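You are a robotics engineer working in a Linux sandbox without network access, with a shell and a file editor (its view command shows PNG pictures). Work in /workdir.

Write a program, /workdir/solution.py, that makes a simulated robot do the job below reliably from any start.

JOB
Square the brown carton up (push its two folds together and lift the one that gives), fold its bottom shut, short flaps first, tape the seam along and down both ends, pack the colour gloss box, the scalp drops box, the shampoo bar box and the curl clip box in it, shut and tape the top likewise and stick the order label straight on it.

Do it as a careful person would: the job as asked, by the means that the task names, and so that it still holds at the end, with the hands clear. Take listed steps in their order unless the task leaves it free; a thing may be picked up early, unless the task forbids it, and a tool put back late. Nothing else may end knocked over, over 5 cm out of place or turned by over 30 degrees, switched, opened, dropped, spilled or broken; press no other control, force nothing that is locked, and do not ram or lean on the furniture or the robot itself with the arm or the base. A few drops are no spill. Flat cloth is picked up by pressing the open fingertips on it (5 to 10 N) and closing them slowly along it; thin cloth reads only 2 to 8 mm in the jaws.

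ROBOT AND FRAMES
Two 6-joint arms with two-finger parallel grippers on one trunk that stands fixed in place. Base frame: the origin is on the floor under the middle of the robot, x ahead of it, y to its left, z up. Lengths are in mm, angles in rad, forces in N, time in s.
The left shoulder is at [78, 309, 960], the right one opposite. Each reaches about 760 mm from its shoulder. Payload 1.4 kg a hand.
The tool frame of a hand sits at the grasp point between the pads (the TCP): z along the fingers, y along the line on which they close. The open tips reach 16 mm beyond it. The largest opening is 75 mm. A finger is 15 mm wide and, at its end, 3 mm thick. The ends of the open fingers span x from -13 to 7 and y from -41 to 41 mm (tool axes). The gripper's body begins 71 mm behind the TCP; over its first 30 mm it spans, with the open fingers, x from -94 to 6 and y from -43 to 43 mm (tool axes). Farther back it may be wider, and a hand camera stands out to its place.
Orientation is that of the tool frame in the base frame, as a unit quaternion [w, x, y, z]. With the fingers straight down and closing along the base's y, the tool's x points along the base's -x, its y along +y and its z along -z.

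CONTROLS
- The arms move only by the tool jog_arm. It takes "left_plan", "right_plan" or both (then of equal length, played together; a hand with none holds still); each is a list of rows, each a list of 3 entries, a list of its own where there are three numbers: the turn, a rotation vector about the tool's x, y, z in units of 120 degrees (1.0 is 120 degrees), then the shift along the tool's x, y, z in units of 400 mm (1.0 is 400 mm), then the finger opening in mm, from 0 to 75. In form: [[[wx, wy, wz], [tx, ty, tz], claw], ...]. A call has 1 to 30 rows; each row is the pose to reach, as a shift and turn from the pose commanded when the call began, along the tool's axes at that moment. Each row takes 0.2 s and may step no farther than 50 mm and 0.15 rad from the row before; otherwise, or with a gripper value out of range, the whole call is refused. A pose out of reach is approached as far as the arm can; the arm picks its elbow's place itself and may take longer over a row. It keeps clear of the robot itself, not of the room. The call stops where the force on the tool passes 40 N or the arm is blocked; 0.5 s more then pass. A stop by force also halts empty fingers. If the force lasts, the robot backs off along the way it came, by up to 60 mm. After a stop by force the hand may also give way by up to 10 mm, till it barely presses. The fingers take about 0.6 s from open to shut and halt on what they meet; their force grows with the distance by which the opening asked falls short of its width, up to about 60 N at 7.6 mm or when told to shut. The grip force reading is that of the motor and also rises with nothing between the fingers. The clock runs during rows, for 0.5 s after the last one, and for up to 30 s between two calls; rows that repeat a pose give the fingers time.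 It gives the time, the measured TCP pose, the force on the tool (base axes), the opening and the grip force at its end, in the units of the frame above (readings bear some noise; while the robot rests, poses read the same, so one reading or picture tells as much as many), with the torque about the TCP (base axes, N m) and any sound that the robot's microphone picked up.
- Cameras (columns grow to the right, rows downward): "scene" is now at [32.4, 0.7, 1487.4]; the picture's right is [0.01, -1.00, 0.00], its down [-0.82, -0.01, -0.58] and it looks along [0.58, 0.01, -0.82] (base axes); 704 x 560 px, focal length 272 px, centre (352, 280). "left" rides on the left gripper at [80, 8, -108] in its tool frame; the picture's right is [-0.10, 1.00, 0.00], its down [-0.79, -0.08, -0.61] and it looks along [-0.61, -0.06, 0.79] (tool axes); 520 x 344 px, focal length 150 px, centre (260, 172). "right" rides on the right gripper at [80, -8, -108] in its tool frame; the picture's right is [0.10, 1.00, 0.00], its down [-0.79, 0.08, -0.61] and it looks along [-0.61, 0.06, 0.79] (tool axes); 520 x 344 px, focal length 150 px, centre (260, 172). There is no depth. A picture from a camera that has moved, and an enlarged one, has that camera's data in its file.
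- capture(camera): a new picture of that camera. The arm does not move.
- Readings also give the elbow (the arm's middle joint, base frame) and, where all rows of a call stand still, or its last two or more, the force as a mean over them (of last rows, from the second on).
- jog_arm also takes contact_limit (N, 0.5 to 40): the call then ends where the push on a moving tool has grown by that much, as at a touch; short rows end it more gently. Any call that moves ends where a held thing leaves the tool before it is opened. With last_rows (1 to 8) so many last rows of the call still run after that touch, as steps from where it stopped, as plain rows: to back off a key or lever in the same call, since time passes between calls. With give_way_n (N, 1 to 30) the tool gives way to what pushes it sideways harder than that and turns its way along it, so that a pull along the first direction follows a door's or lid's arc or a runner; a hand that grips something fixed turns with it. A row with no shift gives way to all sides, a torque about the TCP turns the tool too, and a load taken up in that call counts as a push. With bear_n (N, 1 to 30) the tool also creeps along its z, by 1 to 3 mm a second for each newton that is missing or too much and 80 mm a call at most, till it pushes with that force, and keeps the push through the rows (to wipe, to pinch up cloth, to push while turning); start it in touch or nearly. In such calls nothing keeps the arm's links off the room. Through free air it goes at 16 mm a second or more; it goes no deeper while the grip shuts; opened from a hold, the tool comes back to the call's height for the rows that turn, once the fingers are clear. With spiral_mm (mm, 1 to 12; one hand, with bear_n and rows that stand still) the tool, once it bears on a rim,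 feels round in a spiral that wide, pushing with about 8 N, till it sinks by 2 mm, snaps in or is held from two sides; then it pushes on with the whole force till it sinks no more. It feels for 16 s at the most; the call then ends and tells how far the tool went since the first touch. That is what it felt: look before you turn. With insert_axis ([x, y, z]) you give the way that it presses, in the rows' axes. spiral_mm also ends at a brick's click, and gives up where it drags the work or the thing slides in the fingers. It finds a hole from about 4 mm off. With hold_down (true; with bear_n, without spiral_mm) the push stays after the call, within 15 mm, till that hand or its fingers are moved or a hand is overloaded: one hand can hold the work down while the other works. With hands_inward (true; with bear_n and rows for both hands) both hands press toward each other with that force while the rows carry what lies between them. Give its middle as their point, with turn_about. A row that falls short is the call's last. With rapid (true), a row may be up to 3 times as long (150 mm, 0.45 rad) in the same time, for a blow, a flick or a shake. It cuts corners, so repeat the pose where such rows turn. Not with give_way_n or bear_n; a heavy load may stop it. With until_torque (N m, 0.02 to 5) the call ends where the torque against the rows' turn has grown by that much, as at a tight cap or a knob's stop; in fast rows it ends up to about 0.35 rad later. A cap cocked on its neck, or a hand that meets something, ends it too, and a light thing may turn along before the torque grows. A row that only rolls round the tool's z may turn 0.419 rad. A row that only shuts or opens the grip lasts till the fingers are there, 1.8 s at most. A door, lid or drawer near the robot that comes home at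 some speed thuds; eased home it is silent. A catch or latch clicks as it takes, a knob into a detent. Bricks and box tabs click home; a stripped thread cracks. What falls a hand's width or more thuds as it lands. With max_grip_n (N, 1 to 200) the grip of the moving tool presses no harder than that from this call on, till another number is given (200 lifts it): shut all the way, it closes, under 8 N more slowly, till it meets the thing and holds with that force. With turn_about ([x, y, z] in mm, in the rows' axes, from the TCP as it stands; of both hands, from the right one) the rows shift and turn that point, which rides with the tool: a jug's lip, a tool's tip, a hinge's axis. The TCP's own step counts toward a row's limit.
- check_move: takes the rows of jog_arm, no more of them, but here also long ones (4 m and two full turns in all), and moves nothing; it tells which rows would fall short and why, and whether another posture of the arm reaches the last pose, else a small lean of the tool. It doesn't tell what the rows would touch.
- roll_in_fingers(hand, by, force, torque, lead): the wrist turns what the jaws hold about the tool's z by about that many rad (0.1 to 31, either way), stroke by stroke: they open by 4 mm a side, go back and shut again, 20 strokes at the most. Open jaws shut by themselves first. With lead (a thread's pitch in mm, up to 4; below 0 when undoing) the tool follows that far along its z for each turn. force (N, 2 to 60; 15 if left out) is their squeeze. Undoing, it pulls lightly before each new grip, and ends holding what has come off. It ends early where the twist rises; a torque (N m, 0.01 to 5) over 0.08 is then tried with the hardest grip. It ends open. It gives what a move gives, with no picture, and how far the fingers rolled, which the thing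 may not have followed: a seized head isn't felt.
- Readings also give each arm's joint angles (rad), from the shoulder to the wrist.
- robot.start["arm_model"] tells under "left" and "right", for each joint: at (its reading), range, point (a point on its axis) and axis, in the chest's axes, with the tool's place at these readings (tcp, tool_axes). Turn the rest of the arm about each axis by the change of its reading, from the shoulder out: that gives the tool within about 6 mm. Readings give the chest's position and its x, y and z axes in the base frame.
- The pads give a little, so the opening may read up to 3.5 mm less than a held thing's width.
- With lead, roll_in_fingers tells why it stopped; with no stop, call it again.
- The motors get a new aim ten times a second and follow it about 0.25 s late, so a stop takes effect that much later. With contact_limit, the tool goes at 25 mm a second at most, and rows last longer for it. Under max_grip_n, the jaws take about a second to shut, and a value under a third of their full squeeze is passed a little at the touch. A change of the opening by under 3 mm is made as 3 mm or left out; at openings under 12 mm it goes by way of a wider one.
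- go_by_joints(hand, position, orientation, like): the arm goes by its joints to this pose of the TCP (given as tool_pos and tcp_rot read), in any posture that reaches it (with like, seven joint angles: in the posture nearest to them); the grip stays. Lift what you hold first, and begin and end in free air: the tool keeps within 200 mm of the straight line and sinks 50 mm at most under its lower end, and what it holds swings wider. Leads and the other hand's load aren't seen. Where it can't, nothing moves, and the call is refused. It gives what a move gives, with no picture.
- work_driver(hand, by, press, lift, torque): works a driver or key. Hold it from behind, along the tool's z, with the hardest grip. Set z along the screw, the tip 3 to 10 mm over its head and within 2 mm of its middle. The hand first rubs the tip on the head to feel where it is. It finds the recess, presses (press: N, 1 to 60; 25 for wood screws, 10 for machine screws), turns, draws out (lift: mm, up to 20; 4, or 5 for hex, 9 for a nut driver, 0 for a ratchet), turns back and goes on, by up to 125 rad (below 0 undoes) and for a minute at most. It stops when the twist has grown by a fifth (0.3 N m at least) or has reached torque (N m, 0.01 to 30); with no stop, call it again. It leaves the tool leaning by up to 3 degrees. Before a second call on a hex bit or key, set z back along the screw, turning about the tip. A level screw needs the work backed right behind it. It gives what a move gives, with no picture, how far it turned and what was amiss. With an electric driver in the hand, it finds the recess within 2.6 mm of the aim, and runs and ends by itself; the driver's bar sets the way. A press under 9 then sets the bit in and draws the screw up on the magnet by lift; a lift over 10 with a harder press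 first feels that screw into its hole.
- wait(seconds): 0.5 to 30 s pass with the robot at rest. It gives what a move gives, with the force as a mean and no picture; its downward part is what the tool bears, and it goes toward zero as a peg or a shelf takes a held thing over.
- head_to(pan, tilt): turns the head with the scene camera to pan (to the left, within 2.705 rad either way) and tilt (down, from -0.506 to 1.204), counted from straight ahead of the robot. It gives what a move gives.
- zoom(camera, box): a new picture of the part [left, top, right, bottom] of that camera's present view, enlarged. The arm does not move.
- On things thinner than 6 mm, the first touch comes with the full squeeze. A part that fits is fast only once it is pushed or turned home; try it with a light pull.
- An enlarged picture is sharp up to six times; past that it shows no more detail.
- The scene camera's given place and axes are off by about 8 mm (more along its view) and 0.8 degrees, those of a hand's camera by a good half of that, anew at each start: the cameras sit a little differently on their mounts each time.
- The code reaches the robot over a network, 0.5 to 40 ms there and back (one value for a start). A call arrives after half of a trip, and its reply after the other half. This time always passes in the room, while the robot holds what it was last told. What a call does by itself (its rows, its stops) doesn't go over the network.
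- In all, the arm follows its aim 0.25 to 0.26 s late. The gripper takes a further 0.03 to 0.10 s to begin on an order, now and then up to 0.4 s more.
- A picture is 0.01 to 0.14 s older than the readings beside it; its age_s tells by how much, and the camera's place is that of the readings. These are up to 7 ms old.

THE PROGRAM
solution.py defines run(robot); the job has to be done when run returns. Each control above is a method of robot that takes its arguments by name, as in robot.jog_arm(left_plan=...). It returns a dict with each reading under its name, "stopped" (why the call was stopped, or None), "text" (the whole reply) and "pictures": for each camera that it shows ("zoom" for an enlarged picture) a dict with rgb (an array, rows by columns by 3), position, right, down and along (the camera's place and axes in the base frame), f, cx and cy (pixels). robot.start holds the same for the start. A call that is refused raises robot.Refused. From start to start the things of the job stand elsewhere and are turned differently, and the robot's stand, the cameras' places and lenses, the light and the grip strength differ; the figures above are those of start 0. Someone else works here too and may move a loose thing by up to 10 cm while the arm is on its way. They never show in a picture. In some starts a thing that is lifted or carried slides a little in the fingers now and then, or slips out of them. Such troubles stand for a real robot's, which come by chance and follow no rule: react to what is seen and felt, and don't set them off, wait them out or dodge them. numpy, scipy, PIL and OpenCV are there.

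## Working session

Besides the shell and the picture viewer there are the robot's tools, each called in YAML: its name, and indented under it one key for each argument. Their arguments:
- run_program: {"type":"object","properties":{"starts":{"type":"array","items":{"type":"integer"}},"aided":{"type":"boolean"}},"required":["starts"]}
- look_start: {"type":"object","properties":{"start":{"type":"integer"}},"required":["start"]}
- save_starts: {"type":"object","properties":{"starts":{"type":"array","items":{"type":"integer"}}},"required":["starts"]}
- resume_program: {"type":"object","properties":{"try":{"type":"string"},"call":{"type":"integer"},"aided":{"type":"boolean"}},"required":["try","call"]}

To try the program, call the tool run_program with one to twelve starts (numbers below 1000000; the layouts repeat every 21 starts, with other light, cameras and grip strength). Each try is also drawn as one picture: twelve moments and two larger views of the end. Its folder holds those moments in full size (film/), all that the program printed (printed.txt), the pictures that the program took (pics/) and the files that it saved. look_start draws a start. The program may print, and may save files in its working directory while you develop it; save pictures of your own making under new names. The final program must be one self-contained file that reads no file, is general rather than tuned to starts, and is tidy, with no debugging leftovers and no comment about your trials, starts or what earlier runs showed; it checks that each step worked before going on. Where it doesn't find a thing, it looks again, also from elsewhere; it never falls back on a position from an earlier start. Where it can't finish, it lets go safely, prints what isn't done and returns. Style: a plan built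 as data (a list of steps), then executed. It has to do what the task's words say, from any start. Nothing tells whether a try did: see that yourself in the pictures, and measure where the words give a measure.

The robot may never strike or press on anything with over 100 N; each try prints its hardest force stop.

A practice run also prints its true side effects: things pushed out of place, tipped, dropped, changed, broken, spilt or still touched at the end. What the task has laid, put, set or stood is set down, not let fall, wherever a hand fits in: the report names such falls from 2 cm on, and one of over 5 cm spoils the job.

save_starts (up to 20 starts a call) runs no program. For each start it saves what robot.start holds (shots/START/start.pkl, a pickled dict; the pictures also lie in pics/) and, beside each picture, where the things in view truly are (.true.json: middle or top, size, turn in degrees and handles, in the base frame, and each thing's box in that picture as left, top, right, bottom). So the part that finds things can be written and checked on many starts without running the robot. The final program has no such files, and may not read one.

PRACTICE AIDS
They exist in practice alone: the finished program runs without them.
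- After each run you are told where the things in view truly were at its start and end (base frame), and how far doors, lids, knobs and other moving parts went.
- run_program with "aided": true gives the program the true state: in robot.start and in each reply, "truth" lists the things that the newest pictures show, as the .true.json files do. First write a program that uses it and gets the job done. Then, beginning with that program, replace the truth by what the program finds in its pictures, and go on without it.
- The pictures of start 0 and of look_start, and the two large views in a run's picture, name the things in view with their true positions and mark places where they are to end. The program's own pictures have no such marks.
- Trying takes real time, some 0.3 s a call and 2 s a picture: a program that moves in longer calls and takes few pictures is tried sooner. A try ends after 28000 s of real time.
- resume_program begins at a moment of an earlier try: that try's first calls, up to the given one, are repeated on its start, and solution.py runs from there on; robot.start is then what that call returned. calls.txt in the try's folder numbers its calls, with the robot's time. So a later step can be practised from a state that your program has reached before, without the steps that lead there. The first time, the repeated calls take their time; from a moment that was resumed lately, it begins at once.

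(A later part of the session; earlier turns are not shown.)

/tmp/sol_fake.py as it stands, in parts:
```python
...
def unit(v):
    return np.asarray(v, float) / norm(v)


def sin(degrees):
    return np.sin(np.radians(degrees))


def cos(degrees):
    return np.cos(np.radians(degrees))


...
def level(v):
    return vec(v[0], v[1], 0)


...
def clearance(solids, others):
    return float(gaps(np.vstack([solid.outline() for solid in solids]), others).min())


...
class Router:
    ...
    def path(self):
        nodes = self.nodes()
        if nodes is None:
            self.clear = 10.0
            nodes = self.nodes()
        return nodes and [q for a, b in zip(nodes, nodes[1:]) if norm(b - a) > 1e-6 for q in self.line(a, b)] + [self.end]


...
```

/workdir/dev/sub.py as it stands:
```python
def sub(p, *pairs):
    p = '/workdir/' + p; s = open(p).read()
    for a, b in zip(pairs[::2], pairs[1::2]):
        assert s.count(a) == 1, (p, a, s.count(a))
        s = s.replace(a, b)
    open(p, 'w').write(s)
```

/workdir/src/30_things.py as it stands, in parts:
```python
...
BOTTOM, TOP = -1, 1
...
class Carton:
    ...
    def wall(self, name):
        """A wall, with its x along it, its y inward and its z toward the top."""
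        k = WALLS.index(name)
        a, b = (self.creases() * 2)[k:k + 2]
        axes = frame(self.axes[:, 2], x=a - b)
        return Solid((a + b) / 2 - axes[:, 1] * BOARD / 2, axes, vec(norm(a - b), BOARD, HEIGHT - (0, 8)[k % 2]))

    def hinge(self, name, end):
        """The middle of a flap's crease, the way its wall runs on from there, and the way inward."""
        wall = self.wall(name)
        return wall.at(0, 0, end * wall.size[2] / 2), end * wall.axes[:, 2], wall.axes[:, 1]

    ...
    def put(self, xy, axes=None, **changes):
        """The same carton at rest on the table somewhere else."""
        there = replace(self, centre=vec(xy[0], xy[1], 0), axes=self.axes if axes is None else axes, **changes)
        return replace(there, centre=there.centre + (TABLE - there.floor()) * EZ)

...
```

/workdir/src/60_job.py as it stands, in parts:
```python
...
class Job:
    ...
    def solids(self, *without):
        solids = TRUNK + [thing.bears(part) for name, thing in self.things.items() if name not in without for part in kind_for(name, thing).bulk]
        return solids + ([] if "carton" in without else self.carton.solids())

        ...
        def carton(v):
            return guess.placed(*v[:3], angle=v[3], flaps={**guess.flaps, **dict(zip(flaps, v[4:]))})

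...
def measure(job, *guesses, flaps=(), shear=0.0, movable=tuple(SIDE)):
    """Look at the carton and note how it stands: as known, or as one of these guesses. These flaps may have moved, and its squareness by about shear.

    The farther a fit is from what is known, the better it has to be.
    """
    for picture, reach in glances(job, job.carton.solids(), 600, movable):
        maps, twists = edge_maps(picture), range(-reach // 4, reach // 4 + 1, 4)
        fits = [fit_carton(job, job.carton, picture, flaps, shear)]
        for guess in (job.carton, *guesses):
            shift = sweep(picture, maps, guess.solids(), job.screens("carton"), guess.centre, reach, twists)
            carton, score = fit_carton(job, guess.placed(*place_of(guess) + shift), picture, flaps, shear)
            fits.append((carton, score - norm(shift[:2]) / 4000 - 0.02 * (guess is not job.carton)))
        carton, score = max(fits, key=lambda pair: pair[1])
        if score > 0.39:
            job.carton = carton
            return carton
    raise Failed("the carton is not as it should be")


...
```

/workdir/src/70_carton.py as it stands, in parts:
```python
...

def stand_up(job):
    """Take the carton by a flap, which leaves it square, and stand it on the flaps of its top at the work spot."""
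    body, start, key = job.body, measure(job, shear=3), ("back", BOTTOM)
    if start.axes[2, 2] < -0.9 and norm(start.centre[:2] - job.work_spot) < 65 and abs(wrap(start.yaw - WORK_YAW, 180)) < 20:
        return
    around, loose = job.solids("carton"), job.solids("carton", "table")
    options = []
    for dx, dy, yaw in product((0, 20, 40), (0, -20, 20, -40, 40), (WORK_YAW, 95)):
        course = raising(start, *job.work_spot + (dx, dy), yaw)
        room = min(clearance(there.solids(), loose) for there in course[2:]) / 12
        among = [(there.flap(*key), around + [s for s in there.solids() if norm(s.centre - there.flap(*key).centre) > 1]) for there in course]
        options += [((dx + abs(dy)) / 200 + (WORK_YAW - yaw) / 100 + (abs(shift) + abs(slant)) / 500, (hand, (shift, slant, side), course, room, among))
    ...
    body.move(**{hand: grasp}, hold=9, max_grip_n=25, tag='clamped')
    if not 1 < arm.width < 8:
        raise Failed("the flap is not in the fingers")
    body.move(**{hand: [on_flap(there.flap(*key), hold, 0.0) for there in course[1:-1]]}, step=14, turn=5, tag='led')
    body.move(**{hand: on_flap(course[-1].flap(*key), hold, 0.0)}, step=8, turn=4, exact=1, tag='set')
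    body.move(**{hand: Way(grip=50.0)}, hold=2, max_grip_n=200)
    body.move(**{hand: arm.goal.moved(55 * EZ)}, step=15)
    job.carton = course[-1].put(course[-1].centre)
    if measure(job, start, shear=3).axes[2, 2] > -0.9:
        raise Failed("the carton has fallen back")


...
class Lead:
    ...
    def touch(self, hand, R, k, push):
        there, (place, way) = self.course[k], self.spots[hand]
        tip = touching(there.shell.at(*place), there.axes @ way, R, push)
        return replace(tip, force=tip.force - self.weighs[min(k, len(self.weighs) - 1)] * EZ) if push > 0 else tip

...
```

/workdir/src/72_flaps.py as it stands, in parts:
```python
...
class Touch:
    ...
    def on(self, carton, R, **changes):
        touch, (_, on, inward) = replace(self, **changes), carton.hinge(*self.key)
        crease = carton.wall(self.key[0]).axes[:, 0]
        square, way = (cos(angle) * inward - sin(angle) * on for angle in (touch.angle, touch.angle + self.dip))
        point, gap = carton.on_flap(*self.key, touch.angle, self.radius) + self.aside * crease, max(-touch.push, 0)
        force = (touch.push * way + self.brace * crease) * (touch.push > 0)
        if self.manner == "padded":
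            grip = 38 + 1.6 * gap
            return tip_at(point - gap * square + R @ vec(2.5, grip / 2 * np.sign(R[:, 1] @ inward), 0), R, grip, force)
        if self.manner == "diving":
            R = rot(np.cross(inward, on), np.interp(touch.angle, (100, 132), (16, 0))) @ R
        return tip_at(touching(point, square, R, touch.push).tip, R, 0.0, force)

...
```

```bash
cd /workdir; cat src/30_things.py src/45_fit.py
```

```text
# ---------------------------------------------------------------- the things of the job

TABLE = 740.0
LENGTH, WIDTH, HEIGHT, BOARD, FLAP = 220.0, 150.0, 96.0, 3.5, 76.0
WALLS = ("front", "right", "back", "left")
LONG, SHORT = WALLS[::2], WALLS[1::2]
BOTTOM, TOP = -1, 1
BOXES = {"colour gloss box": (36, 125, 36), "scalp drops box": (36, 100, 36), "shampoo bar box": (50, 70, 30), "curl clip box": (45, 65, 25)}
LABEL = "order label"
TRUNK = [standing(0, 0, 0, 0, (100, 100, 1550)), standing(10, 0, 832, 0, (304, 864, 29))]


@dataclass
class Carton:
    """Its axes run along the front wall from right to left, from front to back, and from bottom to top.

    The angle between its walls is 2 when it is flat; a flap's angle is 0 in line with its wall and 90 when shut.
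    """
    centre: np.ndarray
    axes: np.ndarray
    angle: float = 90.0
    flaps: dict = field(default_factory=lambda: dict.fromkeys(product(WALLS, (BOTTOM, TOP)), 0.0))
    goods: dict = field(default_factory=dict)

    @property
    def shell(self):
        return Solid(self.centre, self.axes, vec(LENGTH, WIDTH, HEIGHT))

    @property
    def along(self):
        return self.axes[:, 0]

    @property
    def yaw(self):
        return azimuth(self.along)

    def creases(self):
        """The middles of the four creases between the walls, from the front wall's left end round."""
        long, short = LENGTH * self.along, WIDTH * (sin(self.angle) * self.axes[:, 1] - cos(self.angle) * self.along)
        return [self.centre + (i * long + j * short) / 2 for i, j in ((1, -1), (-1, -1), (-1, 1), (1, 1))]

    def wall(self, name):
        """A wall, with its x along it, its y inward and its z toward the top."""
        k = WALLS.index(name)
        a, b = (self.creases() * 2)[k:k + 2]
        axes = frame(self.axes[:, 2], x=a - b)
        return Solid((a + b) / 2 - axes[:, 1] * BOARD / 2, axes, vec(norm(a - b), BOARD, HEIGHT - (0, 8)[k % 2]))

    def hinge(self, name, end):
        """The middle of a flap's crease, the way its wall runs on from there, and the way inward."""
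        wall = self.wall(name)
        return wall.at(0, 0, end * wall.size[2] / 2), end * wall.axes[:, 2], wall.axes[:, 1]

    def on_flap(self, name, end, angle, radius, off=0.0):
        """A point so far from a flap's crease and so far off its outer face, with the flap at this angle."""
        point, on, inward = self.hinge(name, end)
        return point + radius * (cos(angle) * on + sin(angle) * inward) + (BOARD / 2 + off) * (sin(angle) * on - cos(angle) * inward)

    def flap(self, name, end):
        wall, point = self.wall(name), self.hinge(name, end)[0]
        middle = self.on_flap(name, end, self.flaps[name, end], FLAP / 2, -BOARD / 2)
        return Solid(middle, frame(middle - point, x=wall.axes[:, 0]), vec(wall.size[0] - 4, BOARD, FLAP))

    def solids(self):
        return [self.wall(name) for name in WALLS] + [self.flap(*key) for key in self.flaps]

    def holds(self, thing):
        return self.axes[2, 2] > 0.9 and bool((np.abs(self.shell.local(thing).centre[:2]) < self.shell.size[:2] / 2).all())

    def floor(self):
        return min(solid.corners()[:, 2].min() for solid in self.solids())

    def put(self, xy, axes=None, **changes):
        """The same carton at rest on the table somewhere else."""
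        there = replace(self, centre=vec(xy[0], xy[1], 0), axes=self.axes if axes is None else axes, **changes)
        return replace(there, centre=there.centre + (TABLE - there.floor()) * EZ)

    def placed(self, x, y, yaw, **changes):
        return self.put((x, y), rot(EZ, yaw - self.yaw) @ self.axes, **changes)

    def folded(self, names, end, angle):
        return replace(self, flaps={**self.flaps, **{(name, end): angle for name in names}})

    def sheared(self, angle):
        """At another angle, with the front wall where it is."""
        there = replace(self, angle=angle)
        return replace(there, centre=self.centre + self.creases()[0] - there.creases()[0])

    def squarer(self, most):
        """Standing, nearer to square by up to so much, with its end walls moved sideways."""
        gain = np.clip(90 - self.angle, -most, most)
        return self.placed(*self.centre[:2], self.yaw + gain * np.sign(self.axes[2, 2]), angle=self.angle + gain)


# The tape gun, in its own axes: from the handle to the roller, toward the blade's side, and up as it lies.
GUN, GUN_WEIGHT, GUN_MASS_CENTRE = "tape gun", 4.5, vec(18, -2, -2)
HANDLE, ROLL, ROLLER = vec(-50, -17.5, -4), vec(36, 10, -2), vec(141.5, -49.5, -2)
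GUN_SPHERES = np.array([(u, -17.5, -2, 18) for u in range(-140, -30, 22)] + [(*(ROLL + 30 * heading(a)), 33) for a in range(0, 360, 60)]
                       + [(141.5, -49.5, n, 13) for n in (-16, 0, 16)] + [(100, -30, -18, 18), (122, -35, -14, 17), (122, -32, 12, 15)])


# ---------------------------------------------------------------- finding things in pictures

def ramp(value, low, high):
    return np.clip((value - low) / (high - low), 0, 1).astype(np.float32)


def hued(hue, spread, vivid):
    """Tells for each pixel, from 0 to 1, how well it has this hue and at least this saturation."""
    def tint(picture):
        h, s, v = picture.hsv
        return ramp(np.abs(wrap(h - hue)), spread + 4, spread - 4) * ramp(s, 0.6 * vivid, vivid) * ramp(v, 0.1, 0.2)
    return tint


def cardboard(picture):
    """Board is yellower and lighter than the other browns in view."""
    h, s, v = picture.hsv
    brown = hued(31, 19, 0.25)(picture) * ramp(s, 0.75, 0.65)
    shade = h + 12 * np.log(v + 0.02)
    middle = np.percentile(shade[brown > 0.5], (20, 97)).mean() if (brown > 0.5).any() else 0
    return brown * ramp(shade, middle - 5, middle + 5)


def white(picture):
    h, s, v = picture.hsv
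    return ramp(s, 0.25, 0.15) * ramp(v, 0.45, 0.6)


def round_about(place, reach):
    return np.column_stack([place[:2] - reach, place[:2] + reach])


def spots(picture, tint, parts, area, yaws):
    """Places on the table (x, y, yaw), the best first, where these parts, given about the origin,
    would cover what has this tint and leave bare what is round them."""
    height = np.mean([part.centre[2] for part in parts])
    eye = picture.p - vec(*np.mean(area, 1), 0)
    radius = max(np.linalg.norm(part.corners() - height * EZ, axis=1).max() for part in parts) * 1.4
    cell = max(3.0, radius / 60)
    half = int(radius / cell) + 6
    grid = np.stack(np.meshgrid(*(np.arange(low - half * cell, high + half * cell, cell) for low, high in area), [height], indexing="ij"), -1)[:, :, 0]
    pixels = picture.pixels(grid)
    plan = sample(tint(picture) * ~picture.hidden, pixels) * ((pixels >= 0) & (pixels < picture.size)).all(-1) * (picture.depth(grid) > 1)
    rays = 3 * np.stack(np.meshgrid(*[cell * np.arange(-half, half + 1)] * 2, [height], indexing="ij"), -1).reshape(-1, 3) - 2 * eye
    matches = []
    for yaw in yaws:
        inside = np.any([part.hides(eye @ rot(EZ, yaw), rays @ rot(EZ, yaw)) for part in parts], 0).reshape(2 * half + 1, -1)
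        ring = ndimage.binary_dilation(inside, iterations=5) & ~inside
        matches.append(cv2.filter2D(plan, -1, inside / inside.sum() - ring / ring.sum())[half:-half, half:-half])
    match, turn, grid = np.max(matches, 0), np.argmax(matches, 0), grid[half:-half, half:-half, :2]
    enough, places = max(0.6 * match.max(), 0.12), []
    while match.max() >= enough and len(places) < 6:
        best = np.unravel_index(match.argmax(), match.shape)
        places.append(vec(*grid[best], yaws[turn[best]]))
        match[np.linalg.norm(grid - grid[best], axis=-1) < 80] = 0
    return places


def edge_marks(picture, solids, others, spacing):
    """Pieces of the solids' edges that are open to the camera: each one's solid, its middle in that solid's axes and in space, and its run."""
    marks = []
    for k, solid in enumerate(solids):
        for a, b in solid.edges(picture.p):
            count = int(norm(b - a) / spacing + 0.7)
            middles = [a + (i + 0.5) / count * (b - a) for i in range(count)]
            marks += [(k, *middle, *solid.at(*middle), *(solid.axes @ (b - a) / count)) for middle in middles]
    marks = np.array(marks).reshape(-1, 10)
    marks = marks[(picture.depth(marks[:, 4:7]) > 40) & ~np.any([solid.hides(picture.p, marks[:, 4:7]) for solid in solids + others], 0)]
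    return marks[:, 0].astype(int), *np.split(marks[:, 1:], 3, axis=1)


def edge_like(contrast):
    return contrast**2 / (contrast**2 + 0.08**2)


def edge_maps(picture):
    """For twelve directions, by how much more each pixel looks like an edge that runs so than like one across it."""
    (by_row, by_column), blur = np.gradient(picture.tones, axis=(0, 1)), max(picture.f / 140, 2)
    maps = np.array([edge_like(2 * np.linalg.norm(by_row * cos(a) - by_column * sin(a), axis=2)) for a in range(0, 180, 15)], np.float32)
    maps = np.array([cv2.GaussianBlur(cv2.dilate(plane, np.ones((int(blur) | 1,) * 2)), (0, 0), blur / 2) for plane in maps - np.roll(maps, 6, axis=0)])
    return np.pad(((maps - 0.12) * ~picture.hidden)[:, 1:-1, 1:-1], ((0, 0), (1, 1), (1, 1)))


def sweep(picture, maps, solids, others, middle, reach, twists):
    """The shift (x, y) of up to reach and the twist about middle with which the solids' edges best lie on the picture's."""
    _, _, points, runs = edge_marks(picture, solids, others, 16)
    shifts, found = np.array(grid((-reach, reach + 1, 6), (-reach, reach + 1, 6), (0, 1))), []
    stride = 1 + len(points) * len(shifts) // 2_000_000
    for twist in twists:
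        at, run = middle + (points[::stride] - middle) @ rot(EZ, twist).T, runs[::stride] @ rot(EZ, twist).T
        ways = np.arctan2(*(picture.pixels(at + run) - picture.pixels(at)).T[::-1]) * 12 / np.pi
        *across, depth = np.float32((at - picture.p) @ picture.R).T[:, :, None] + np.float32(shifts @ picture.R).T[:, None]
        column, row = (np.clip(c + 0.5 + picture.f * v / np.maximum(depth, 1), 0, size - 1).astype(int)
                       for v, c, size in zip(across, picture.c.tolist(), picture.size.tolist()))
        scores = maps[ways.round().astype(int)[:, None] % 12, row, column].sum(0)
        found.append((scores.max(), vec(*shifts[scores.argmax(), :2], twist)))
    return max(found, key=lambda pair: pair[0])[1]


class Tracing:
    """The edges of some solids that a picture should show, and how much like an edge it looks across each, within so many mm."""

    def __init__(self, picture, solids, others, tint, reach):
        self.picture = picture
        scale = picture.f / max(picture.depth(np.mean([solid.centre for solid in solids], 0)), 80)
        owner, local, points, runs = edge_marks(picture, solids, others, max(4.0, 6 / scale))
        at, run = picture.pixels(points), picture.pixels(points + runs / 2) - picture.pixels(points - runs / 2)
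        length = np.linalg.norm(run, axis=1)
        column, row = np.clip(at, 0, picture.size - 1).astype(int).T
        shown = (length > 1.5) & ((at > 3) & (at < picture.size - 4)).all(1) & ~picture.hidden[row, column]
        self.owner, self.local, self.at, self.run = owner[shown], local[shown], at[shown], run[shown]
        self.normal = (run[shown] / length[shown, None]) @ [(0, 1), (-1, 0)]
        self.span = int(reach * scale) + 3
        self.profiles = self.across(solids, tint, max(0.6, scale * reach / 12)) if shown.any() else np.zeros((0, 2 * self.span + 1))

    def points(self, solids):
        centres, axes = (np.array([getattr(solid, k) for solid in solids])[self.owner] for k in ("centre", "axes"))
        return centres + np.einsum("nij,nj->ni", axes, self.local)

    def across(self, solids, tint, blur):
        picture = self.picture
        lines = self.at[:, None] + np.arange(-self.span - 1, self.span + 2)[:, None] * self.normal[:, None]

        def read(image):
            return np.mean([sample(image, lines + f * self.run[:, None]) for f in (-0.6, -0.3, 0, 0.3, 0.6)], 0)

        tones = read(picture.tones)
        contrast = np.linalg.norm(tones[:, 2:] - tones[:, :-2], axis=2)
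        profiles = edge_like(contrast) * (0.6 + 0.4 * contrast / ndimage.maximum_filter1d(contrast + 1e-6, 7, axis=1))
        if tint is not None:
            beside = [picture.beyond(self.at + side * 2 * self.normal) for side in (1, -1)]
            inward = np.subtract(*(np.any([solid.hides(picture.p, rays) for solid in solids], 0).astype(float) for rays in beside))
            step = ndimage.gaussian_filter1d(read(tint(picture))[:, 1:-1], 1.5 * blur + 0.5, axis=1, order=1) * 2.5 * (1.5 * blur + 0.5)
            profiles = profiles + inward[:, None] * step
        return ndimage.gaussian_filter1d(profiles, blur, axis=1)

    def offsets(self, solids):
        """How far, in pixels, the edges of these solids lie from the marked ones."""
        return ((self.picture.pixels(self.points(solids)) - self.at) * self.normal).sum(1)

    def scores(self, offsets):
        place = np.clip(offsets + self.span, 0, 2 * self.span - 1e-6)
        low, rows = place.astype(int), np.arange(len(self.owner))
        return self.profiles[rows, low] * (1 - place + low) + self.profiles[rows, low + 1] * (place - low)


def fit(shape, guess, doubt, pictures, others=(), tint=None, reaches=(30, 10, 4)):
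    """The values, within some of their doubt of the guess, for which the edges of shape's solids lie on edges in the pictures.

    It also gives how well they then do, about 0.2 where there is nothing and over 0.5 where the thing is.
    """
    rng, x, doubt = np.random.default_rng(0), np.zeros(len(guess)), vec(*doubt)
    for reach in reaches:
        tracings = [Tracing(picture, shape(guess + x * doubt), list(others), tint, reach) for picture in pictures]
        nudged = [shape(guess + (x + 0.01 * step) * doubt) for step in np.eye(len(x))]
        slopes = [np.array([tracing.offsets(solids) / 0.01 for solids in nudged]) for tracing in tracings]
        spread = np.minimum(1.5, 0.6 / (np.hstack([np.abs(slope) / tracing.span for slope, tracing in zip(slopes, tracings)]).max(1, initial=1e-6)))
        best = np.zeros(len(x))
        for size in np.geomspace(1, 0.04, 22):
            trials = best + size * spread * rng.normal(size=(160, len(x))) * (rng.random((160, len(x))) < rng.random((160, 1))**2 + 1 / len(x))
            trials[0] = best
            score = sum(tracing.scores(trials @ slope).sum(1) for slope, tracing in zip(slopes, tracings))
            best = trials[np.argmax(score - 0.5 * ((x + trials)**2).sum(1))]
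        x = x + best
    scores = np.concatenate([tracing.scores(best @ slope) for slope, tracing in zip(slopes, tracings)])
    return guess + x * doubt, float(scores.sum() / (len(scores) + 10))


def block(centre, size, kind=Solid, axes=np.eye(3)):
    return kind(vec(*centre), axes, vec(*size))


@dataclass
class Kind:
    """What a thing looks like, and how well its edges must fit for it to count as seen.

    Its parts are given in its own axes: those that show, those that have its tint, and those that take room.
    """
    size: tuple
    tint: callable = None
    sure: float = 0.8
    foot: float = TABLE
    yaws: range = range(-90, 90, 5)
    shown: list = None
    tinted: list = None
    bulk: list = None

    def __post_init__(self):
        self.shown = self.shown or [block(ZERO, self.size)]
        self.tinted, self.bulk = self.tinted or self.shown, self.bulk or self.shown

    def at(self, x, y, yaw, rise=0.0):
        return standing(x, y, self.foot + rise, yaw, self.size)

    def parts(self, place):
        return [self.at(*place).bears(part) for part in self.shown]

    def guesses(self, area, picture):
        """Places in the area where it may be; each is tried again by itself, as the camera sees it from there."""
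        parts = [self.at(0, 0, 0).bears(part) for part in self.tinted]
        return [again for place in spots(picture, self.tint, parts, area, self.yaws)
                for again in spots(picture, self.tint, parts, round_about(place, 30), self.yaws)[:1]]

    def confirm(self, place, pictures, others):
        """Its place (x, y, yaw, and if given its rise) near this one, as the pictures show it; None if it is not there."""
        place, score = fit(self.parts, place, (6, 6, 3, 4)[:len(place)], pictures, others, self.tint, (14, 7, 3))
        log('   confirm', place, round(score, 2))
        return place if score > self.sure else None

    def leads(self, area, pictures, others):
        """Batches of places where it may be, the likeliest first: by its tint, by its edges alone, and by its tint in the other pictures."""
        first, middle = pictures[0], vec(*np.mean(area, 1), 0)
        guesses = self.guesses(area, first)
        yield guesses
        yield [place + vec(0, 0, turn * self.yaws.step) for place in guesses[:2] for turn in (-12, -6, 6, 12, 18)]
        yield [middle + sweep(first, edge_maps(first), self.parts(middle), others, middle, int(np.ptp(area, axis=1).mean() / 2), self.yaws)]
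        yield from (self.guesses(area, picture) for picture in pictures[1::2])

    def seek(self, area, pictures, others):
        """Its place in this area; None if it is not there."""
        reach = np.clip(max(self.size) / 6, 20, 60)
        for starts in self.leads(area, pictures, others):
            rough = [fit(self.parts, place, (reach / 2, reach / 2, 2 * self.yaws.step), pictures[:1] + pictures[1::3], others, self.tint, (reach, reach / 3, 6))
                     for place in starts]
            found = self.confirm(max(rough, key=lambda pair: pair[1])[0], pictures, others) if rough else None
            if found is not None:
                return found
        return None


FLAT = Carton(ZERO, np.column_stack([EY, EZ, EX]), 2.0)
FLAT_KIND = Kind((LENGTH, WIDTH, 0), cardboard, 0.5, 0.0, range(45, 136, 5), FLAT.placed(0, 0, 0).solids())
GUN_RED = [block((-90, -17.5, -1), (128, 25, 22)), block(ROLL + 24 * EZ, (75, 75, 1), Drum)]
EASEL = block((-29, 0, 0), (2, 420, 297), axes=rot(EY, 27))
KINDS = {
    **{name: Kind(size, hued(*tint)) for (name, size), tint in zip(BOXES.items(), ((264, 18, 0.3), (145, 28, 0.14), (56, 11, 0.35), (322, 27, 0.17)))},
    GUN: Kind((307, 125, 58), hued(0, 12, 0.45), 0.68, yaws=range(-180, 180, 5), tinted=GUN_RED,
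              shown=GUN_RED + [block(ROLL, (107, 107, 48), Drum), block(ROLLER, (24, 24, 54), Drum), block(ROLL + 26 * EZ, (28, 28, 5), Drum)],
              bulk=[block((-90, -17.5, -4), (128, 25, 40)), block(ROLL, (100, 100, 58)), block((110, -35, 0), (87, 55, 58))]),
    LABEL: Kind((114, 76, 0.8), white, 0.9, TABLE + 74.6),
    "label feeder": Kind((118, 120, 75)),
    "leaflet": Kind((193, 420, 265), white, 0.8, yaws=range(-30, 31, 3), shown=[EASEL], tinted=[block((-45, 0, -125), (110, 430, 2))],
                    bulk=[replace(EASEL, size=vec(8, 420, 297)), block((67, 0, 0), (60, 420, 265))]),
    "table": Kind((700, 1200, 25), hued(27, 13, 0.38), 0.45, TABLE - 25, range(-2, 3))}


def kind_for(name, thing):
    """A box looks as its present size has it, whichever face it lies on."""
    return Kind(tuple(thing.size), KINDS[name].tint) if name in BOXES else KINDS[name]
```

```bash
cd /workdir; cat src/80_plan.py dev/harness.py dev/x21.py dev/mk.sh dev/all.sh
```

```text
# ---------------------------------------------------------------- the plan

ATTEMPTS = 4


@dataclass
class Step:
    what: str
    do: callable
    args: tuple = ()


PLAN = [Step("look the table over", survey),
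        Step("make room for the carton", make_room),
        Step("square the carton up", square_up),
        Step("fold the bottom's short flaps", fold_short, (BOTTOM,)),
        Step("fold the bottom's long flaps", fold_long, (BOTTOM,)),
        Step("tape the bottom over one end", tape, (BOTTOM,)),
        Step("tape the bottom over the other end", tape, (BOTTOM,)),
        Step("turn the carton upright", turn_upright),
        *(Step(f"pack the {name}", pack, (name,)) for name in BOXES),
        Step("fold the top's short flaps", fold_short, (TOP,)),
        Step("fold the top's long flaps", fold_long, (TOP,)),
        Step("tape the top over one end", tape, (TOP,)),
        Step("tape the top over the other end", tape, (TOP,)),
        Step("lay the label on the carton", lay_label),
        Step("press the label down", press_label),
        Step("put the tape gun back", return_gun)]


def let_go(job, for_good):
    """After a mishap: stop pushing, let go of what should not be held, put back what is, and take the hands away.

    The label, which would stick wherever it is put, stays in the hand while there is another try.
    """
    body = job.body
    for hand in SIDE:
        body.halt(hand)
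    if job.slipped():
        note_fall(job)
    body.move(**{h: Way(grip=min(arm.width + 30, OPEN) if job.idle(h) and not arm.goal.grip and arm.width > 1 else None) for h, arm in body.arms.items()},
              hold=3)
    for hand in SIDE:
        with suppress(Crowded):
            body.back_off(hand, job.solids())
    with suppress(Failed):
        job.park(*filter(job.idle, SIDE))
    if job.held and (job.held.name != LABEL or for_good):
        put_back(job)
    job.park(*filter(job.idle, SIDE))


def attempt(job, step):
    """Whether the step was done; after a mishap it is begun again from a new look."""
    for k in range(1, ATTEMPTS + 1):
        try:
            step.do(job, *step.args)
            return True
        except (Failed, job.body.robot.Refused) as mishap:
            print(f"{step.what}: {mishap}")
            log('MISHAP', step.what, mishap, '#', job.body.robot.n)
        for _ in range(3):
            with suppress(Failed, job.body.robot.Refused):
                let_go(job, k == ATTEMPTS)
                break
        else:
            break
    return False


def run(robot):
    job = Job(robot)
    for k, step in enumerate(PLAN):
        if not attempt(job, step):
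            print("Not done: " + "; ".join(left.what for left in PLAN[k:]) + ".")
            return
    print("The carton is packed, taped and labelled.")

# ================================================================ development harness
import pickle, base64, time, traceback, json
np.set_printoptions(precision=1, suppress=True, linewidth=200)


def log(*a):
    with open('out.txt', 'a') as f: print(*a, file=f)


class Proxy:
    def __init__(self, robot, n=0):
        self.r, self.n, self.start, self.Refused = robot, n, robot.start, robot.Refused
        self.truth = robot.start.get('truth'); self.read = {k: list(map(float, np.atleast_1d(v))) for k, v in robot.start.items() if k.startswith(('left_', 'right_'))}
    def __getattr__(self, name):
        f = getattr(self.r, name)
        def call(**k):
            self.n += 1
            out = f(**k)
            if 'left_tool_pos' in out: self.read = {k: list(map(float, np.atleast_1d(v))) for k, v in out.items() if k.startswith(('left_', 'right_'))}
            if name in ('capture', 'zoom'):
                self.truth = out.get('truth')
                with open('truth.jsonl', 'a') as g: g.write(json.dumps(dict(n=self.n, call=name, args=k, read=self.read, truth=self.truth)) + '\n')
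            if out.get('stopped'): log('  STOP', self.n, out['stopped'])
            for line in out.get('text', '').split('\n'):
                if name != 'check_move' and any(w in line for w in ('leant', 'would meet', 'thud', 'click', 'crack', 'sound')): log('  TEXT', self.n, line[:200])
            return out
        return call
    def __reduce__(self): return (dict, ())


_move = Body.move
def move(self, left=None, right=None, tag='', **k):
    for h, ws in (('left', left), ('right', right)):
        if ws is not None:
            last = self.arms[h].goal; m = 9
            for w in ws if isinstance(ws, list) else [ws]:
                last = w.after(last); m = min(m, self.arms[h].margin(last))
            if m < 0.04: log('  !! reach', tag, h, round(m, 2))
    ok = _move(self, left, right, **k)
    if tag:
        for h, ws in (('left', left), ('right', right)):
            a = self.arms[h]
            if ws is not None: log(f"  {tag} #{self.robot.n} t={self.last['t']} {h[0]} tip={a.tip} e={a.p - a.goal.p} re={np.degrees(rotvec(a.R @ a.goal.R.T))} w={a.width}")
    for h, ws in (('left', left), ('right', right)):
        a = self.arms[h]
        if ws is not None and not a.goal.force.any() and a.miss()[0] > (4.5 if k.get('exact') else 22):
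            log(f"  ?? {tag} #{self.robot.n} {h[0]} e={a.p - a.goal.p} p={a.p} q={a.q.round(2).tolist()} dq={np.degrees(a.solve(a.goal) - a.q)} cmd={np.degrees(a.command - a.reading)} apart={apart(*[b.spheres(b.q, b.goal.grip) for b in self.arms.values()]):.0f} trunk={gaps(a.spheres(a.q, a.goal.grip), TRUNK).min():.0f}")
    return ok
Body.move = move


_nodes = Router.nodes
def nodes(self):
    out = _nodes(self)
    if out is None: log('  no route', self.arm.hand, [(int(g.argmin()), round(float(g.min()))) for _, g in self.ends], len(self.retreats(self.start)), len(self.retreats(self.end)), self.start.round(2).tolist(), self.end.round(2).tolist())
    return out
Router.nodes = nodes


def project(pic, X):
    d = np.asarray(X, float) - pic["position"]
    z = d @ pic["along"]
    return np.stack([pic["cx"] + pic["f"] * (d @ pic["right"]) / z, pic["cy"] + pic["f"] * (d @ pic["down"]) / z], -1)


def peek(job, X, size, cam='scene'):
    """zoom picture round X"""
    robot = job.body.robot
    if cam != 'scene' or getattr(job, '_scene', None) is None:
        base = robot.capture(camera=cam)['pictures'][cam]
        base = dict(base, shape=base['rgb'].shape, rgb=None)
        if cam == 'scene': job._scene = base
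    else: base = job._scene
    u, v = project(base, X); H, W = base['shape'][:2]
    w = min(W, size * base['f'] / ((np.array(X) - base['position']) @ base['along'])); h = w * H / W
    u = np.clip(u, w / 2, W - w / 2); v = np.clip(v, h / 2, H - h / 2)
    return robot.zoom(camera=cam, box=[int(u - w / 2), int(v - h / 2), int(u + w / 2), int(v + h / 2)])['pictures']['zoom']


def true_carton(truth, prior):
    T = {t['name'].replace('brown carton', '').strip(): t for t in truth if t['name'].startswith('brown carton')}
    c = replace(prior, flaps=dict(prior.flaps))
    for w in ('right', 'left', 'back'):
        if w + ' wall' in T: c.angle = T[w + ' wall']['now'] if w != 'back' else 180 - T['back wall']['now']
    for (w, e) in c.flaps:
        k = f"{w} {'top' if e > 0 else 'bottom'} flap"
        if k in T: c.flaps[w, e] = T[k]['now']
    def at(x): return replace(c, centre=c.centre + x[:3], axes=Rotation.from_rotvec(x[3:] / 100).as_matrix() @ c.axes)
    def res(x):
        m = at(x); r = [x * 0.01]
        for w in WALLS:
            k = '' if w == 'front' else w + ' wall'
            if k in T: r.append(m.wall(w).centre - T[k]['centre'])
            for e in (-1, 1):
                k = f"{w} {'top' if e > 0 else 'bottom'} flap"
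                if k in T: r.append(m.hinge(w, e)[0] - T[k]['pivot'])
        return np.concatenate(r)
    s = optimize.least_squares(res, np.zeros(6))
    return at(s.x), float(np.abs(s.fun).max()), T


def brief(c):
    return f"{c.centre} psi={c.yaw:.1f} ang={c.angle:.1f} " + ' '.join(f"{w[0]}{'bt'[e > 0]}={a:.0f}" for (w, e), a in c.flaps.items() if abs(a) > 2)


def see(job, tag='', size=620, snap=True):
    if snap: peek(job, job.carton.centre, size)
    if not job.body.robot.truth: return
    c, err, T = true_carton(job.body.robot.truth, job.carton)
    up = c.axes[:, np.argmax(np.abs(c.axes[2]))]; up = up * np.sign(up[2])
    log(f"  TRUE {tag} #{job.body.robot.n} {c.centre} psi={c.yaw:.1f} ang={c.angle:.1f} " + ' '.join(f"{k[0]}{k.split()[1][0]}={t['now']:.0f}" for k, t in T.items() if 'flap' in k and abs(t['now']) > 2) + f" up={(up[:2]*57.3)} n={len(T)}")


_fit_carton = fit_carton
SCORES = []
def fit_carton(job, *a, **k):
    c, score = _fit_carton(job, *a, **k); SCORES.append(round(score, 2))
    return c, score


_measure = measure
def measure(job, *a, **k):
    was = job.carton; SCORES.clear()
    try: c = _measure(job, *a, **k)
    except Failed: log('  unseen', SCORES); see(job, snap=False); raise
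    log(f"  seen #{job.body.robot.n} {brief(c)} s={SCORES} moved={c.centre[:2] - was.centre[:2]} {wrap(c.yaw - was.yaw):.1f}")
    see(job, snap=False)
    return c


def seat_truth(job, seat):
    t = truth_of(job, job.held.name)
    if t: log('      true', t, 'est', job.body.arms[job.held.hand].tool.bears(seat).centre, 'was', job.body.arms[job.held.hand].tool.bears(job.held.seat).centre)


def truth_of(job, name):
    t = [t for t in job.body.robot.truth or [] if t['name'] == {GUN: 'red tape gun'}.get(name, name)]
    return t and (t[0]['centre'], t[0]['yaw'], t[0]['tilt'])


def recorded(name):
    f = globals()[name]
    def g(job, *a, **k):
        if isinstance(job.body.robot.r, object) and hasattr(job.body.robot.r, 'zoom'):
            last = job.body.last; job.body.last = {k: v for k, v in last.items() if k not in ('pictures', 'truth', 'arm_model', 'text')}
            with open('cases.txt', 'a') as out: out.write(base64.b64encode(pickle.dumps((name, job.body.robot.n, freeze((job, a, k))))).decode() + '\n')
            job.body.last = last
        return f(job, *a, **k)
    globals()[name] = g


for _name in ('measure', 'find', 'seen_from', 'reseat'): recorded(_name)


def run(robot):
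    g = globals()
    first = 0
    log('cwd', __import__('os').getcwd(), sorted(robot.start)[:30])
    if g.get('STATE'):
        first, n, job = pickle.loads(base64.b64decode(STATE))
        job = thaw(job); job.body.robot = Proxy(robot, n)
    else:
        job = Job(Proxy(robot))
    names = [s[0] for s in STEPS]
    if isinstance(first, str): first = names.index(first) + 1
    for name, step, *args in STEPS[first:]:
        t0 = time.process_time()
        try:
            if not g.get('RETRY'): step(job, *args)
            elif not attempt(job, Step(name, step, tuple(args))): print('failed in', name); return
        except Exception:
            log(traceback.format_exc()[-700:]); print('failed in', name); return
        log(f"== {name} done #{job.body.robot.n} t={job.body.last['t']} cpu={time.process_time() - t0:.1f}")
        job.body.last = {k: v for k, v in job.body.last.items() if k not in ('pictures', 'truth', 'arm_model')}
        with open(f'state_{name}.txt', 'w') as f:
            f.write(f"{job.body.robot.n} " + base64.b64encode(pickle.dumps((name, job.body.robot.n, freeze(job)))).decode())


def freeze(o):
    if isinstance(o, Proxy): return None
    if isinstance(o, Eyes): return ('__obj__', 'Eyes', freeze(dict(mounts=o.mounts, whole={k: replace(p, rgb=p.rgb.shape, hidden=None) for k, p in o.whole.items()})))
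    if isinstance(o, np.ndarray): return ('__array__', o.tolist(), o.shape, str(o.dtype))
    if isinstance(o, dict): return {k: freeze(v) for k, v in o.items()}
    if isinstance(o, list): return [freeze(v) for v in o]
    if isinstance(o, tuple): return tuple(freeze(v) for v in o)
    if isinstance(o, np.generic): return o.item()
    if isinstance(o, type({}.keys())): return list(o)
    if type(o).__name__ in globals() and hasattr(o, '__dict__'): return ('__obj__', type(o).__name__, freeze(vars(o)))
    return o


def thaw(o):
    if isinstance(o, tuple) and o and isinstance(o[0], str) and o[0] == '__array__': return np.array(o[1], o[3]).reshape(o[2])
    if isinstance(o, tuple) and o and isinstance(o[0], str) and o[0] == '__obj__':
        x = object.__new__(globals()[o[1]]); x.__dict__.update(thaw(o[2]))
        if isinstance(x, Picture): x.rgb = np.zeros(x.rgb, np.uint8)
        if isinstance(x, Job) and hasattr(x, 'eyes'): x.eyes.body = x.body
        if isinstance(x, Body): x.left, x.right = x.arms['left'], x.arms['right']
        return x
    if isinstance(o, dict): return {k: thaw(v) for k, v in o.items()}
    if isinstance(o, list): return [thaw(v) for v in o]
    if isinstance(o, tuple): return tuple(thaw(v) for v in o)
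    return o



STEPS=[('survey',survey),('room',make_room),('square',square_up),('stand',stand_up),('short',fold_short,BOTTOM),('long',fold_long,BOTTOM),
 ('tape1',tape,BOTTOM),('tape2',tape,BOTTOM),('upright',turn_upright)]+[(n.split()[0],pack,n) for n in BOXES]+[('tshort',fold_short,TOP),('tlong',fold_long,TOP),('tape3',tape,TOP),('tape4',tape,TOP),('lay',lay_label),('press',press_label),('gunback',return_gun)]
RETRY=True
#!/bin/bash
# mk.sh experiment.py [run step] : solution.py = src/* + harness + experiment (+ the state after that step of that run)
cd /workdir
cat src/[1-8]*.py dev/harness.py $1 > solution.py
if [ -n "$2" ]; then d=$(ls -d runs/$2*); read n s < $d/state_$3.txt; echo "STATE='$s'" >> solution.py; echo "resume $(basename $d) call $n: $(grep "^$n " $d/calls.txt)"; fi
python3 -m py_compile solution.py; date
#!/bin/bash
# all.sh last from K... : dry runs, two at a time
cp /workdir/solution.py /tmp/sol_fake.py; export OMP_NUM_THREADS=1; last=$1; from=$2; shift 2; [ $from = - ] && from=
printf '%s\n' "$@" | xargs -P2 -I{} sh -c "echo {} \$(python3 /workdir/dev/fake.py {} $last $from 2>&1 | tail -1) \$(grep -c '^carry' /tmp/fake/{}/out.txt) carries \$(grep -c '!!\|no route' /tmp/fake/{}/out.txt) warn \$(grep '^==' /tmp/fake/{}/out.txt | tail -1) \$(grep 'Failed:\|Error' /tmp/fake/{}/out.txt | tail -1)"
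```

```bash
cd /workdir; cat src/40_eyes.py | sed -n 1,120p; cat dev/cases.py
```

```text
# ---------------------------------------------------------------- the cameras

@dataclass
class Picture:
    """A picture with its camera's place, its axes (right, down, along) as columns, and the pixels that the arms may hide."""
    camera: str
    rgb: np.ndarray
    p: np.ndarray
    R: np.ndarray
    f: float
    c: np.ndarray
    hidden: np.ndarray = None

    @classmethod
    def given(cls, camera, shot):
        return cls(camera, np.asarray(shot["rgb"], np.uint8), vec(*shot["position"]),
                   frame(shot["along"], x=vec(*shot["right"])), shot["f"], vec(shot["cx"], shot["cy"]) - 0.5)

    @property
    def size(self):
        return np.array(self.rgb.shape[1::-1])

    @cached_property
    def hsv(self):
        return cv2.cvtColor(cv2.GaussianBlur(self.rgb / np.float32(255), (0, 0), 1), cv2.COLOR_RGB2HSV).transpose(2, 0, 1)

    @cached_property
    def tones(self):
        """Brightness and, magnified, two colour differences, all as ratios."""
        logs = np.log(cv2.GaussianBlur(self.rgb.astype(np.float32), (0, 0), 0.7) + 25)
        return logs @ np.float32([(0.33, 2, 0.5), (0.33, -2, 0.5), (0.33, 0, -1)])

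    def depth(self, points):
        return (points - self.p) @ self.R[:, 2]

    def pixels(self, points):
        d = (points - self.p) @ self.R
        return self.c + self.f * d[..., :2] / np.maximum(d[..., 2:], 1)

    def beyond(self, pixels):
        """Points far out on the rays through these pixels."""
        return self.p + 3000 * ((pixels - self.c) / self.f @ self.R[:, :2].T + self.R[:, 2])

    def covered(self, spheres):
        """The pixels in which any of the spheres shows."""
        mask = np.zeros(self.rgb.shape[:2], np.uint8)
        ring = np.array([heading(a) for a in range(0, 360, 30)])
        for *centre, radius in spheres:
            if self.depth(vec(*centre)) > radius + 2:
                rim = centre + radius * ring @ frame(centre - self.p, y=self.R[:, 1]).T
                cv2.fillConvexPoly(mask, np.clip(self.pixels(rim), -9999, 9999).astype(np.int32), 1)
        return mask > 0


class Eyes:
    """Takes pictures and tells where they were truly taken from."""

    def __init__(self, body):
        self.body = body
        self.whole = {camera: Picture.given(camera, shot) for camera, shot in body.robot.start["pictures"].items()}
        self.mounts = {"scene": (ZERO, np.eye(3))}
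        for hand, arm in body.arms.items():
            p, R = chain(hand, arm.reading)[:2]
            self.mounts[hand] = (self.whole[hand].p - p) @ R, R.T @ self.whole[hand].R

    def placed(self, picture):
        bearer = self.body.arms.get(picture.camera, self.whole["scene"])
        offset, axes = self.mounts[picture.camera]
        return replace(picture, p=bearer.p + bearer.R @ offset, R=bearer.R @ axes)

    def correct(self, mounts, joints):
        self.mounts = mounts
        for hand, arm in self.body.arms.items():
            arm.zero, arm.shift = joints[hand]
            arm.read(self.body.last)
            arm.goal = replace(arm.goal, p=arm.p, R=arm.R)

    def turn_head(self, pan, tilt):
        self.body.take(self.body.robot.head_to(pan=pan, tilt=tilt))
        self.whole["scene"] = Picture.given("scene", self.body.robot.capture(camera="scene")["pictures"]["scene"])

    def look(self, camera, target=None, span=None):
        """A new picture: the whole view, or one so many mm wide round the target."""
        if camera in SIDE:
            self.body.wait(0.5)
        if target is None:
            shot = self.body.robot.capture(camera=camera)["pictures"][camera]
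        else:
            whole = self.placed(self.whole[camera])
            half = whole.size / 2 * np.clip(span * whole.f / max(whole.depth(target), 1) / whole.size[0], 1 / 6, 1)
            middle = np.clip(whole.pixels(target), half, whole.size - half)
            box = np.r_[middle - half, middle + half].round().astype(int).tolist()
            shot = self.body.robot.zoom(camera=camera, box=box)["pictures"]["zoom"]
        picture = self.placed(Picture.given(camera, shot))
        return replace(picture, hidden=picture.covered(self.body.spheres()))


def sample(image, pixels):
    return cv2.remap(image, pixels.astype(np.float32), None, cv2.INTER_LINEAR, borderMode=cv2.BORDER_REPLICATE)


def landmarks(picture):
    """Marks that can be told again from elsewhere: their rays in the camera's axes, and what they look like.

    They are sought in a stereographic copy, where a wide lens does not stretch them.
    """
    scale = 2 * picture.f * (1.0 if picture.camera == "scene" else 2.2)
    rim = (np.array(list(product((0, 0.5, 1), repeat=2))) * picture.size - picture.c) / picture.f
    rim = scale * rim / (1 + np.sqrt(1 + (rim**2).sum(1, keepdims=True)))

    def rays(xy):
        s = (xy + rim.min(0)) / scale
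        n = (s**2).sum(-1, keepdims=True)
        return np.concatenate([2 * s, 1 - n], -1) / (1 + n)

    grid = rays(np.stack(np.meshgrid(*map(np.arange, np.ptp(rim, axis=0))), -1))
    source = (grid[..., :2] / grid[..., 2:] * picture.f + picture.c).astype(np.float32)
    grey = cv2.remap(cv2.cvtColor(picture.rgb, cv2.COLOR_RGB2GRAY), source, None, cv2.INTER_CUBIC)
    mask = cv2.erode(cv2.remap(255 * (~picture.hidden).astype(np.uint8), source, None, cv2.INTER_NEAREST), np.ones((9, 9), np.uint8))
    marks, looks = cv2.SIFT_create(2500, contrastThreshold=0.02, enable_precise_upscale=True).detectAndCompute(grey, mask)
"""Replay of recorded perception cases: for name, n, job, args, kw, shots in cases(run)"""
exec(open('/workdir/dev/data.py').read())
import base64
def cases(run, which=None):
    D = load(run)
    for line in open(rundir(run) + '/cases.txt'):
        name, n, frozen = pickle.loads(base64.b64decode(line))
        if which and name != which: continue
        job, a, k = thaw(frozen)
        yield name, n, job, a, k, [d for d in D if d['n'] > n]
```

```bash
cd /workdir; cat src/10_geometry.py
```

```text
"""Makes up a flat carton, packs four boxes in it, tapes it shut and labels it.

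Lengths are in mm, forces in N, and angles in degrees except those of the joints.
"""
from contextlib import suppress
from dataclasses import dataclass, field, replace
from functools import cached_property, lru_cache
from itertools import combinations, product

import cv2
import numpy as np
from scipy import ndimage, optimize, sparse
from scipy.spatial.transform import Rotation

# ---------------------------------------------------------------- geometry

EX, EY, EZ = np.eye(3)
ZERO = np.zeros(3)


class Failed(Exception):
    """A step did not come out as it should."""


class Crowded(Failed):
    """An arm has no room for its move."""


def vec(*values):
    return np.array(values, float)


def grid(*ranges):
    return [vec(*values) for values in product(*(np.arange(*limits) for limits in ranges))]


def norm(v):
    return float(np.linalg.norm(v))


def unit(v):
    return np.asarray(v, float) / norm(v)


def sin(degrees):
    return np.sin(np.radians(degrees))


def cos(degrees):
    return np.cos(np.radians(degrees))


def heading(degrees):
    return vec(cos(degrees), sin(degrees), 0)


def azimuth(v):
    return float(np.degrees(np.arctan2(v[1], v[0])))


def wrap(degrees, period=360):
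    return (degrees + period / 2) % period - period / 2


def level(v):
    return vec(v[0], v[1], 0)


def rot(axis, degrees):
    return Rotation.from_rotvec(unit(axis) * np.radians(degrees)).as_matrix()


def rotvec(R):
    return Rotation.from_matrix(R).as_rotvec()


def turned(v):
    return Rotation.from_rotvec(v).as_matrix()


def frame(z, x=None, y=None):
    """Axes with the given z, and x or y as near to the given one as can be."""
    z = unit(z)
    if x is None:
        x = np.cross(y, z)
    x = unit(x - z * (z @ x))
    return np.column_stack([x, np.cross(z, x), z])


@dataclass
class Solid:
    """A box in space: its middle, its axes as columns, and its size along them."""
    centre: np.ndarray
    axes: np.ndarray
    size: np.ndarray

    def at(self, x, y, z):
        return self.centre + self.axes @ vec(x, y, z)

    @property
    def yaw(self):
        return azimuth(self.axes[:, 0])

    def bears(self, part):
        """A solid given in this one's axes, as it is in space."""
        return replace(part, centre=self.at(*part.centre), axes=self.axes @ part.axes)

    def local(self, other):
        """A solid as it is in this one's axes."""
        return replace(other, centre=(other.centre - self.centre) @ self.axes, axes=self.axes.T @ other.axes)

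    def moved(self, shift, twist=0.0):
        return replace(self, centre=self.centre + shift, axes=rot(EZ, twist) @ self.axes)

    def corners(self):
        return self.centre + np.array(list(product((-0.5, 0.5), repeat=3))) * self.size @ self.axes.T

    def edges(self, eye=None):
        """The two ends of each edge, in its own axes."""
        corners = np.array(list(product((-0.5, 0.5), repeat=3))) * self.size
        return np.array([(corners[i], corners[i | bit]) for bit in (4, 2, 1) for i in range(8) if not i & bit])

    def slabs(self):
        """The normals of its pairs of faces, and their distances from the middle."""
        return self.axes.T, self.size / 2

    def outline(self):
        """Points along the edges, as spheres of no size."""
        points = np.concatenate([np.linspace(a, b, int(norm(b - a) / 20) + 2) for a, b in Solid.edges(self)])
        return np.column_stack([self.centre + points @ self.axes.T, np.zeros(len(points))])

    def hides(self, eye, points):
        normals, halves = self.slabs()
        start, run = normals @ (eye - self.centre), (points - eye) @ normals.T + 1e-9
        crossings = np.sort([(side * np.maximum(halves - 0.3, 0) - start) / run for side in (-1, 1)], axis=0)
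        return crossings[0].max(1).clip(0) < crossings[1].min(1).clip(None, 1)


class Drum(Solid):
    """A cylinder along its z."""

    def edges(self, eye=EX):
        """Its rims, and its two flanks as they show from the eye."""
        local, (radius, _, half) = (eye - self.centre) @ self.axes, self.size / 2
        spread = np.degrees(np.arccos(min(radius / max(norm(local[:2]), 1), 1)))
        flanks = [[radius * heading(azimuth(local) + side * spread) + z * EZ for z in (-half, half)] for side in (-1, 1)]
        return np.array(flanks + [[radius * heading(a + b) + z * EZ for b in (-6, 6)] for a in range(0, 360, 12) for z in (-half, half)])

    def slabs(self):
        normals = np.array([EZ] + [heading(a) for a in range(0, 180, 20)])
        return normals @ self.axes.T, np.r_[self.size[2], np.full(9, 0.98 * self.size[0])] / 2


def place_of(thing):
    return vec(*thing.centre[:2], thing.yaw)


def standing(x, y, floor, yaw, size):
    return Solid(vec(x, y, floor + size[2] / 2), rot(EZ, yaw), vec(*size))


def gaps(spheres, solids):
    """Distance of each sphere (x, y, z, radius) from the nearest of the solids."""
    centres, axes, sizes = (np.array([getattr(s, k) for s in solids]) for k in ("centre", "axes", "size"))
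    d = np.abs((spheres[None, :, :3] - centres[:, None]) @ axes) - sizes[:, None] / 2
    return (np.linalg.norm(np.maximum(d, 0), axis=2) + np.minimum(d.max(2), 0)).min(0) - spheres[:, 3]


def clearance(solids, others):
    return float(gaps(np.vstack([solid.outline() for solid in solids]), others).min())


def best_of(options, checks, enough=np.inf):
    """The best of some (cost, option) pairs, and its ease: the least that its checks give, 1 at most. An option is worth its ease less its cost.

    The checks are drawn one by one, and no more of them once the option cannot win; the first option that is easy enough ends the search.
    """
    best, easy, worth = None, -np.inf, -np.inf
    for cost, option in sorted(options, key=lambda pair: pair[0]):
        if 1 - cost <= worth or easy >= enough:
            break
        ease = 1.0
        for value in checks(option):
            ease = min(ease, value)
            if ease - cost <= worth:
                break
        else:
            best, easy, worth = option, ease, ease - cost
    return best, easy
```

```bash
cd /workdir; cat dev/sub.py; python3 - <<'E'
import sys; sys.path.insert(0,'dev')
from sub import sub
sub('src/72_flaps.py',
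'''        touch, (_, on, inward) = replace(self, **changes), carton.hinge(*self.key)
        crease = carton.wall(self.key[0]).axes[:, 0]
        square, way = (cos(angle) * inward - sin(angle) * on for angle in (touch.angle, touch.angle + self.dip))
''',
'''        touch, (hinge, on, inward) = replace(self, **changes), carton.hinge(*self.key)
        crease, central = carton.wall(self.key[0]).axes[:, 0], unit(level(carton.centre - hinge))
        square, way = (cos(angle) * across - sin(angle) * on for angle, across in ((touch.angle, inward), (touch.angle + self.dip, central)))
''')
sub('src/70_carton.py',
'''def stand_up(job):
    """Take the carton by a flap, which leaves it square, and stand it on the flaps of its top at the work spot."""
    body, start, key = job.body, measure(job, shear=3), ("back", BOTTOM)
''',
'''def skewed(carton):
    return [carton.put(carton.centre, angle=angle) for angle in (54, 66, 78, 102)]


def stand_up(job):
    """Take the carton by a flap, which leaves it square, and stand it on the flaps of its top at the work spot."""
    body, start, key = job.body, measure(job, *skewed(job.carton), shear=3), ("back", BOTTOM)
''',
'''    if measure(job, start, shear=3).axes[2, 2] > -0.9:''',
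'''    if measure(job, start, *skewed(job.carton), shear=3).axes[2, 2] > -0.9:''')
sub('src/60_job.py',
'''    The farther a fit is from what is known, the better it has to be.
    """
    for picture''',
'''    The farther a fit is from what is known, the better it has to be; one that reaches into the leaflet is none.
    """
    for picture''',
'''        carton, score = max(fits, key=lambda pair: pair[1])
''',
'''        carton, score = max(fits, key=lambda pair: pair[1] - (clearance(pair[0].solids(), [job.things["leaflet"]]) < -25))
''')
E
grep -n "leaflet" src/*.py | head -20
```

```text
def sub(p, *pairs):
    p = '/workdir/' + p; s = open(p).read()
    for a, b in zip(pairs[::2], pairs[1::2]):
        assert s.count(a) == 1, (p, a, s.count(a))
        s = s.replace(a, b)
    open(p, 'w').write(s)
src/45_fit.py:244:    "leaflet": Kind((193, 420, 265), white, 0.8, yaws=range(-30, 31, 3), shown=[EASEL], tinted=[block((-45, 0, -125), (110, 430, 2))],
src/60_job.py:218:    The farther a fit is from what is known, the better it has to be; one that reaches into the leaflet is none.
src/60_job.py:227:        carton, score = max(fits, key=lambda pair: pair[1] - (clearance(pair[0].solids(), [job.things["leaflet"]]) < -25))
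src/62_survey.py:67:    note("leaflet", ((near + 300, far - 70), (right + 200, left - 200)))
```

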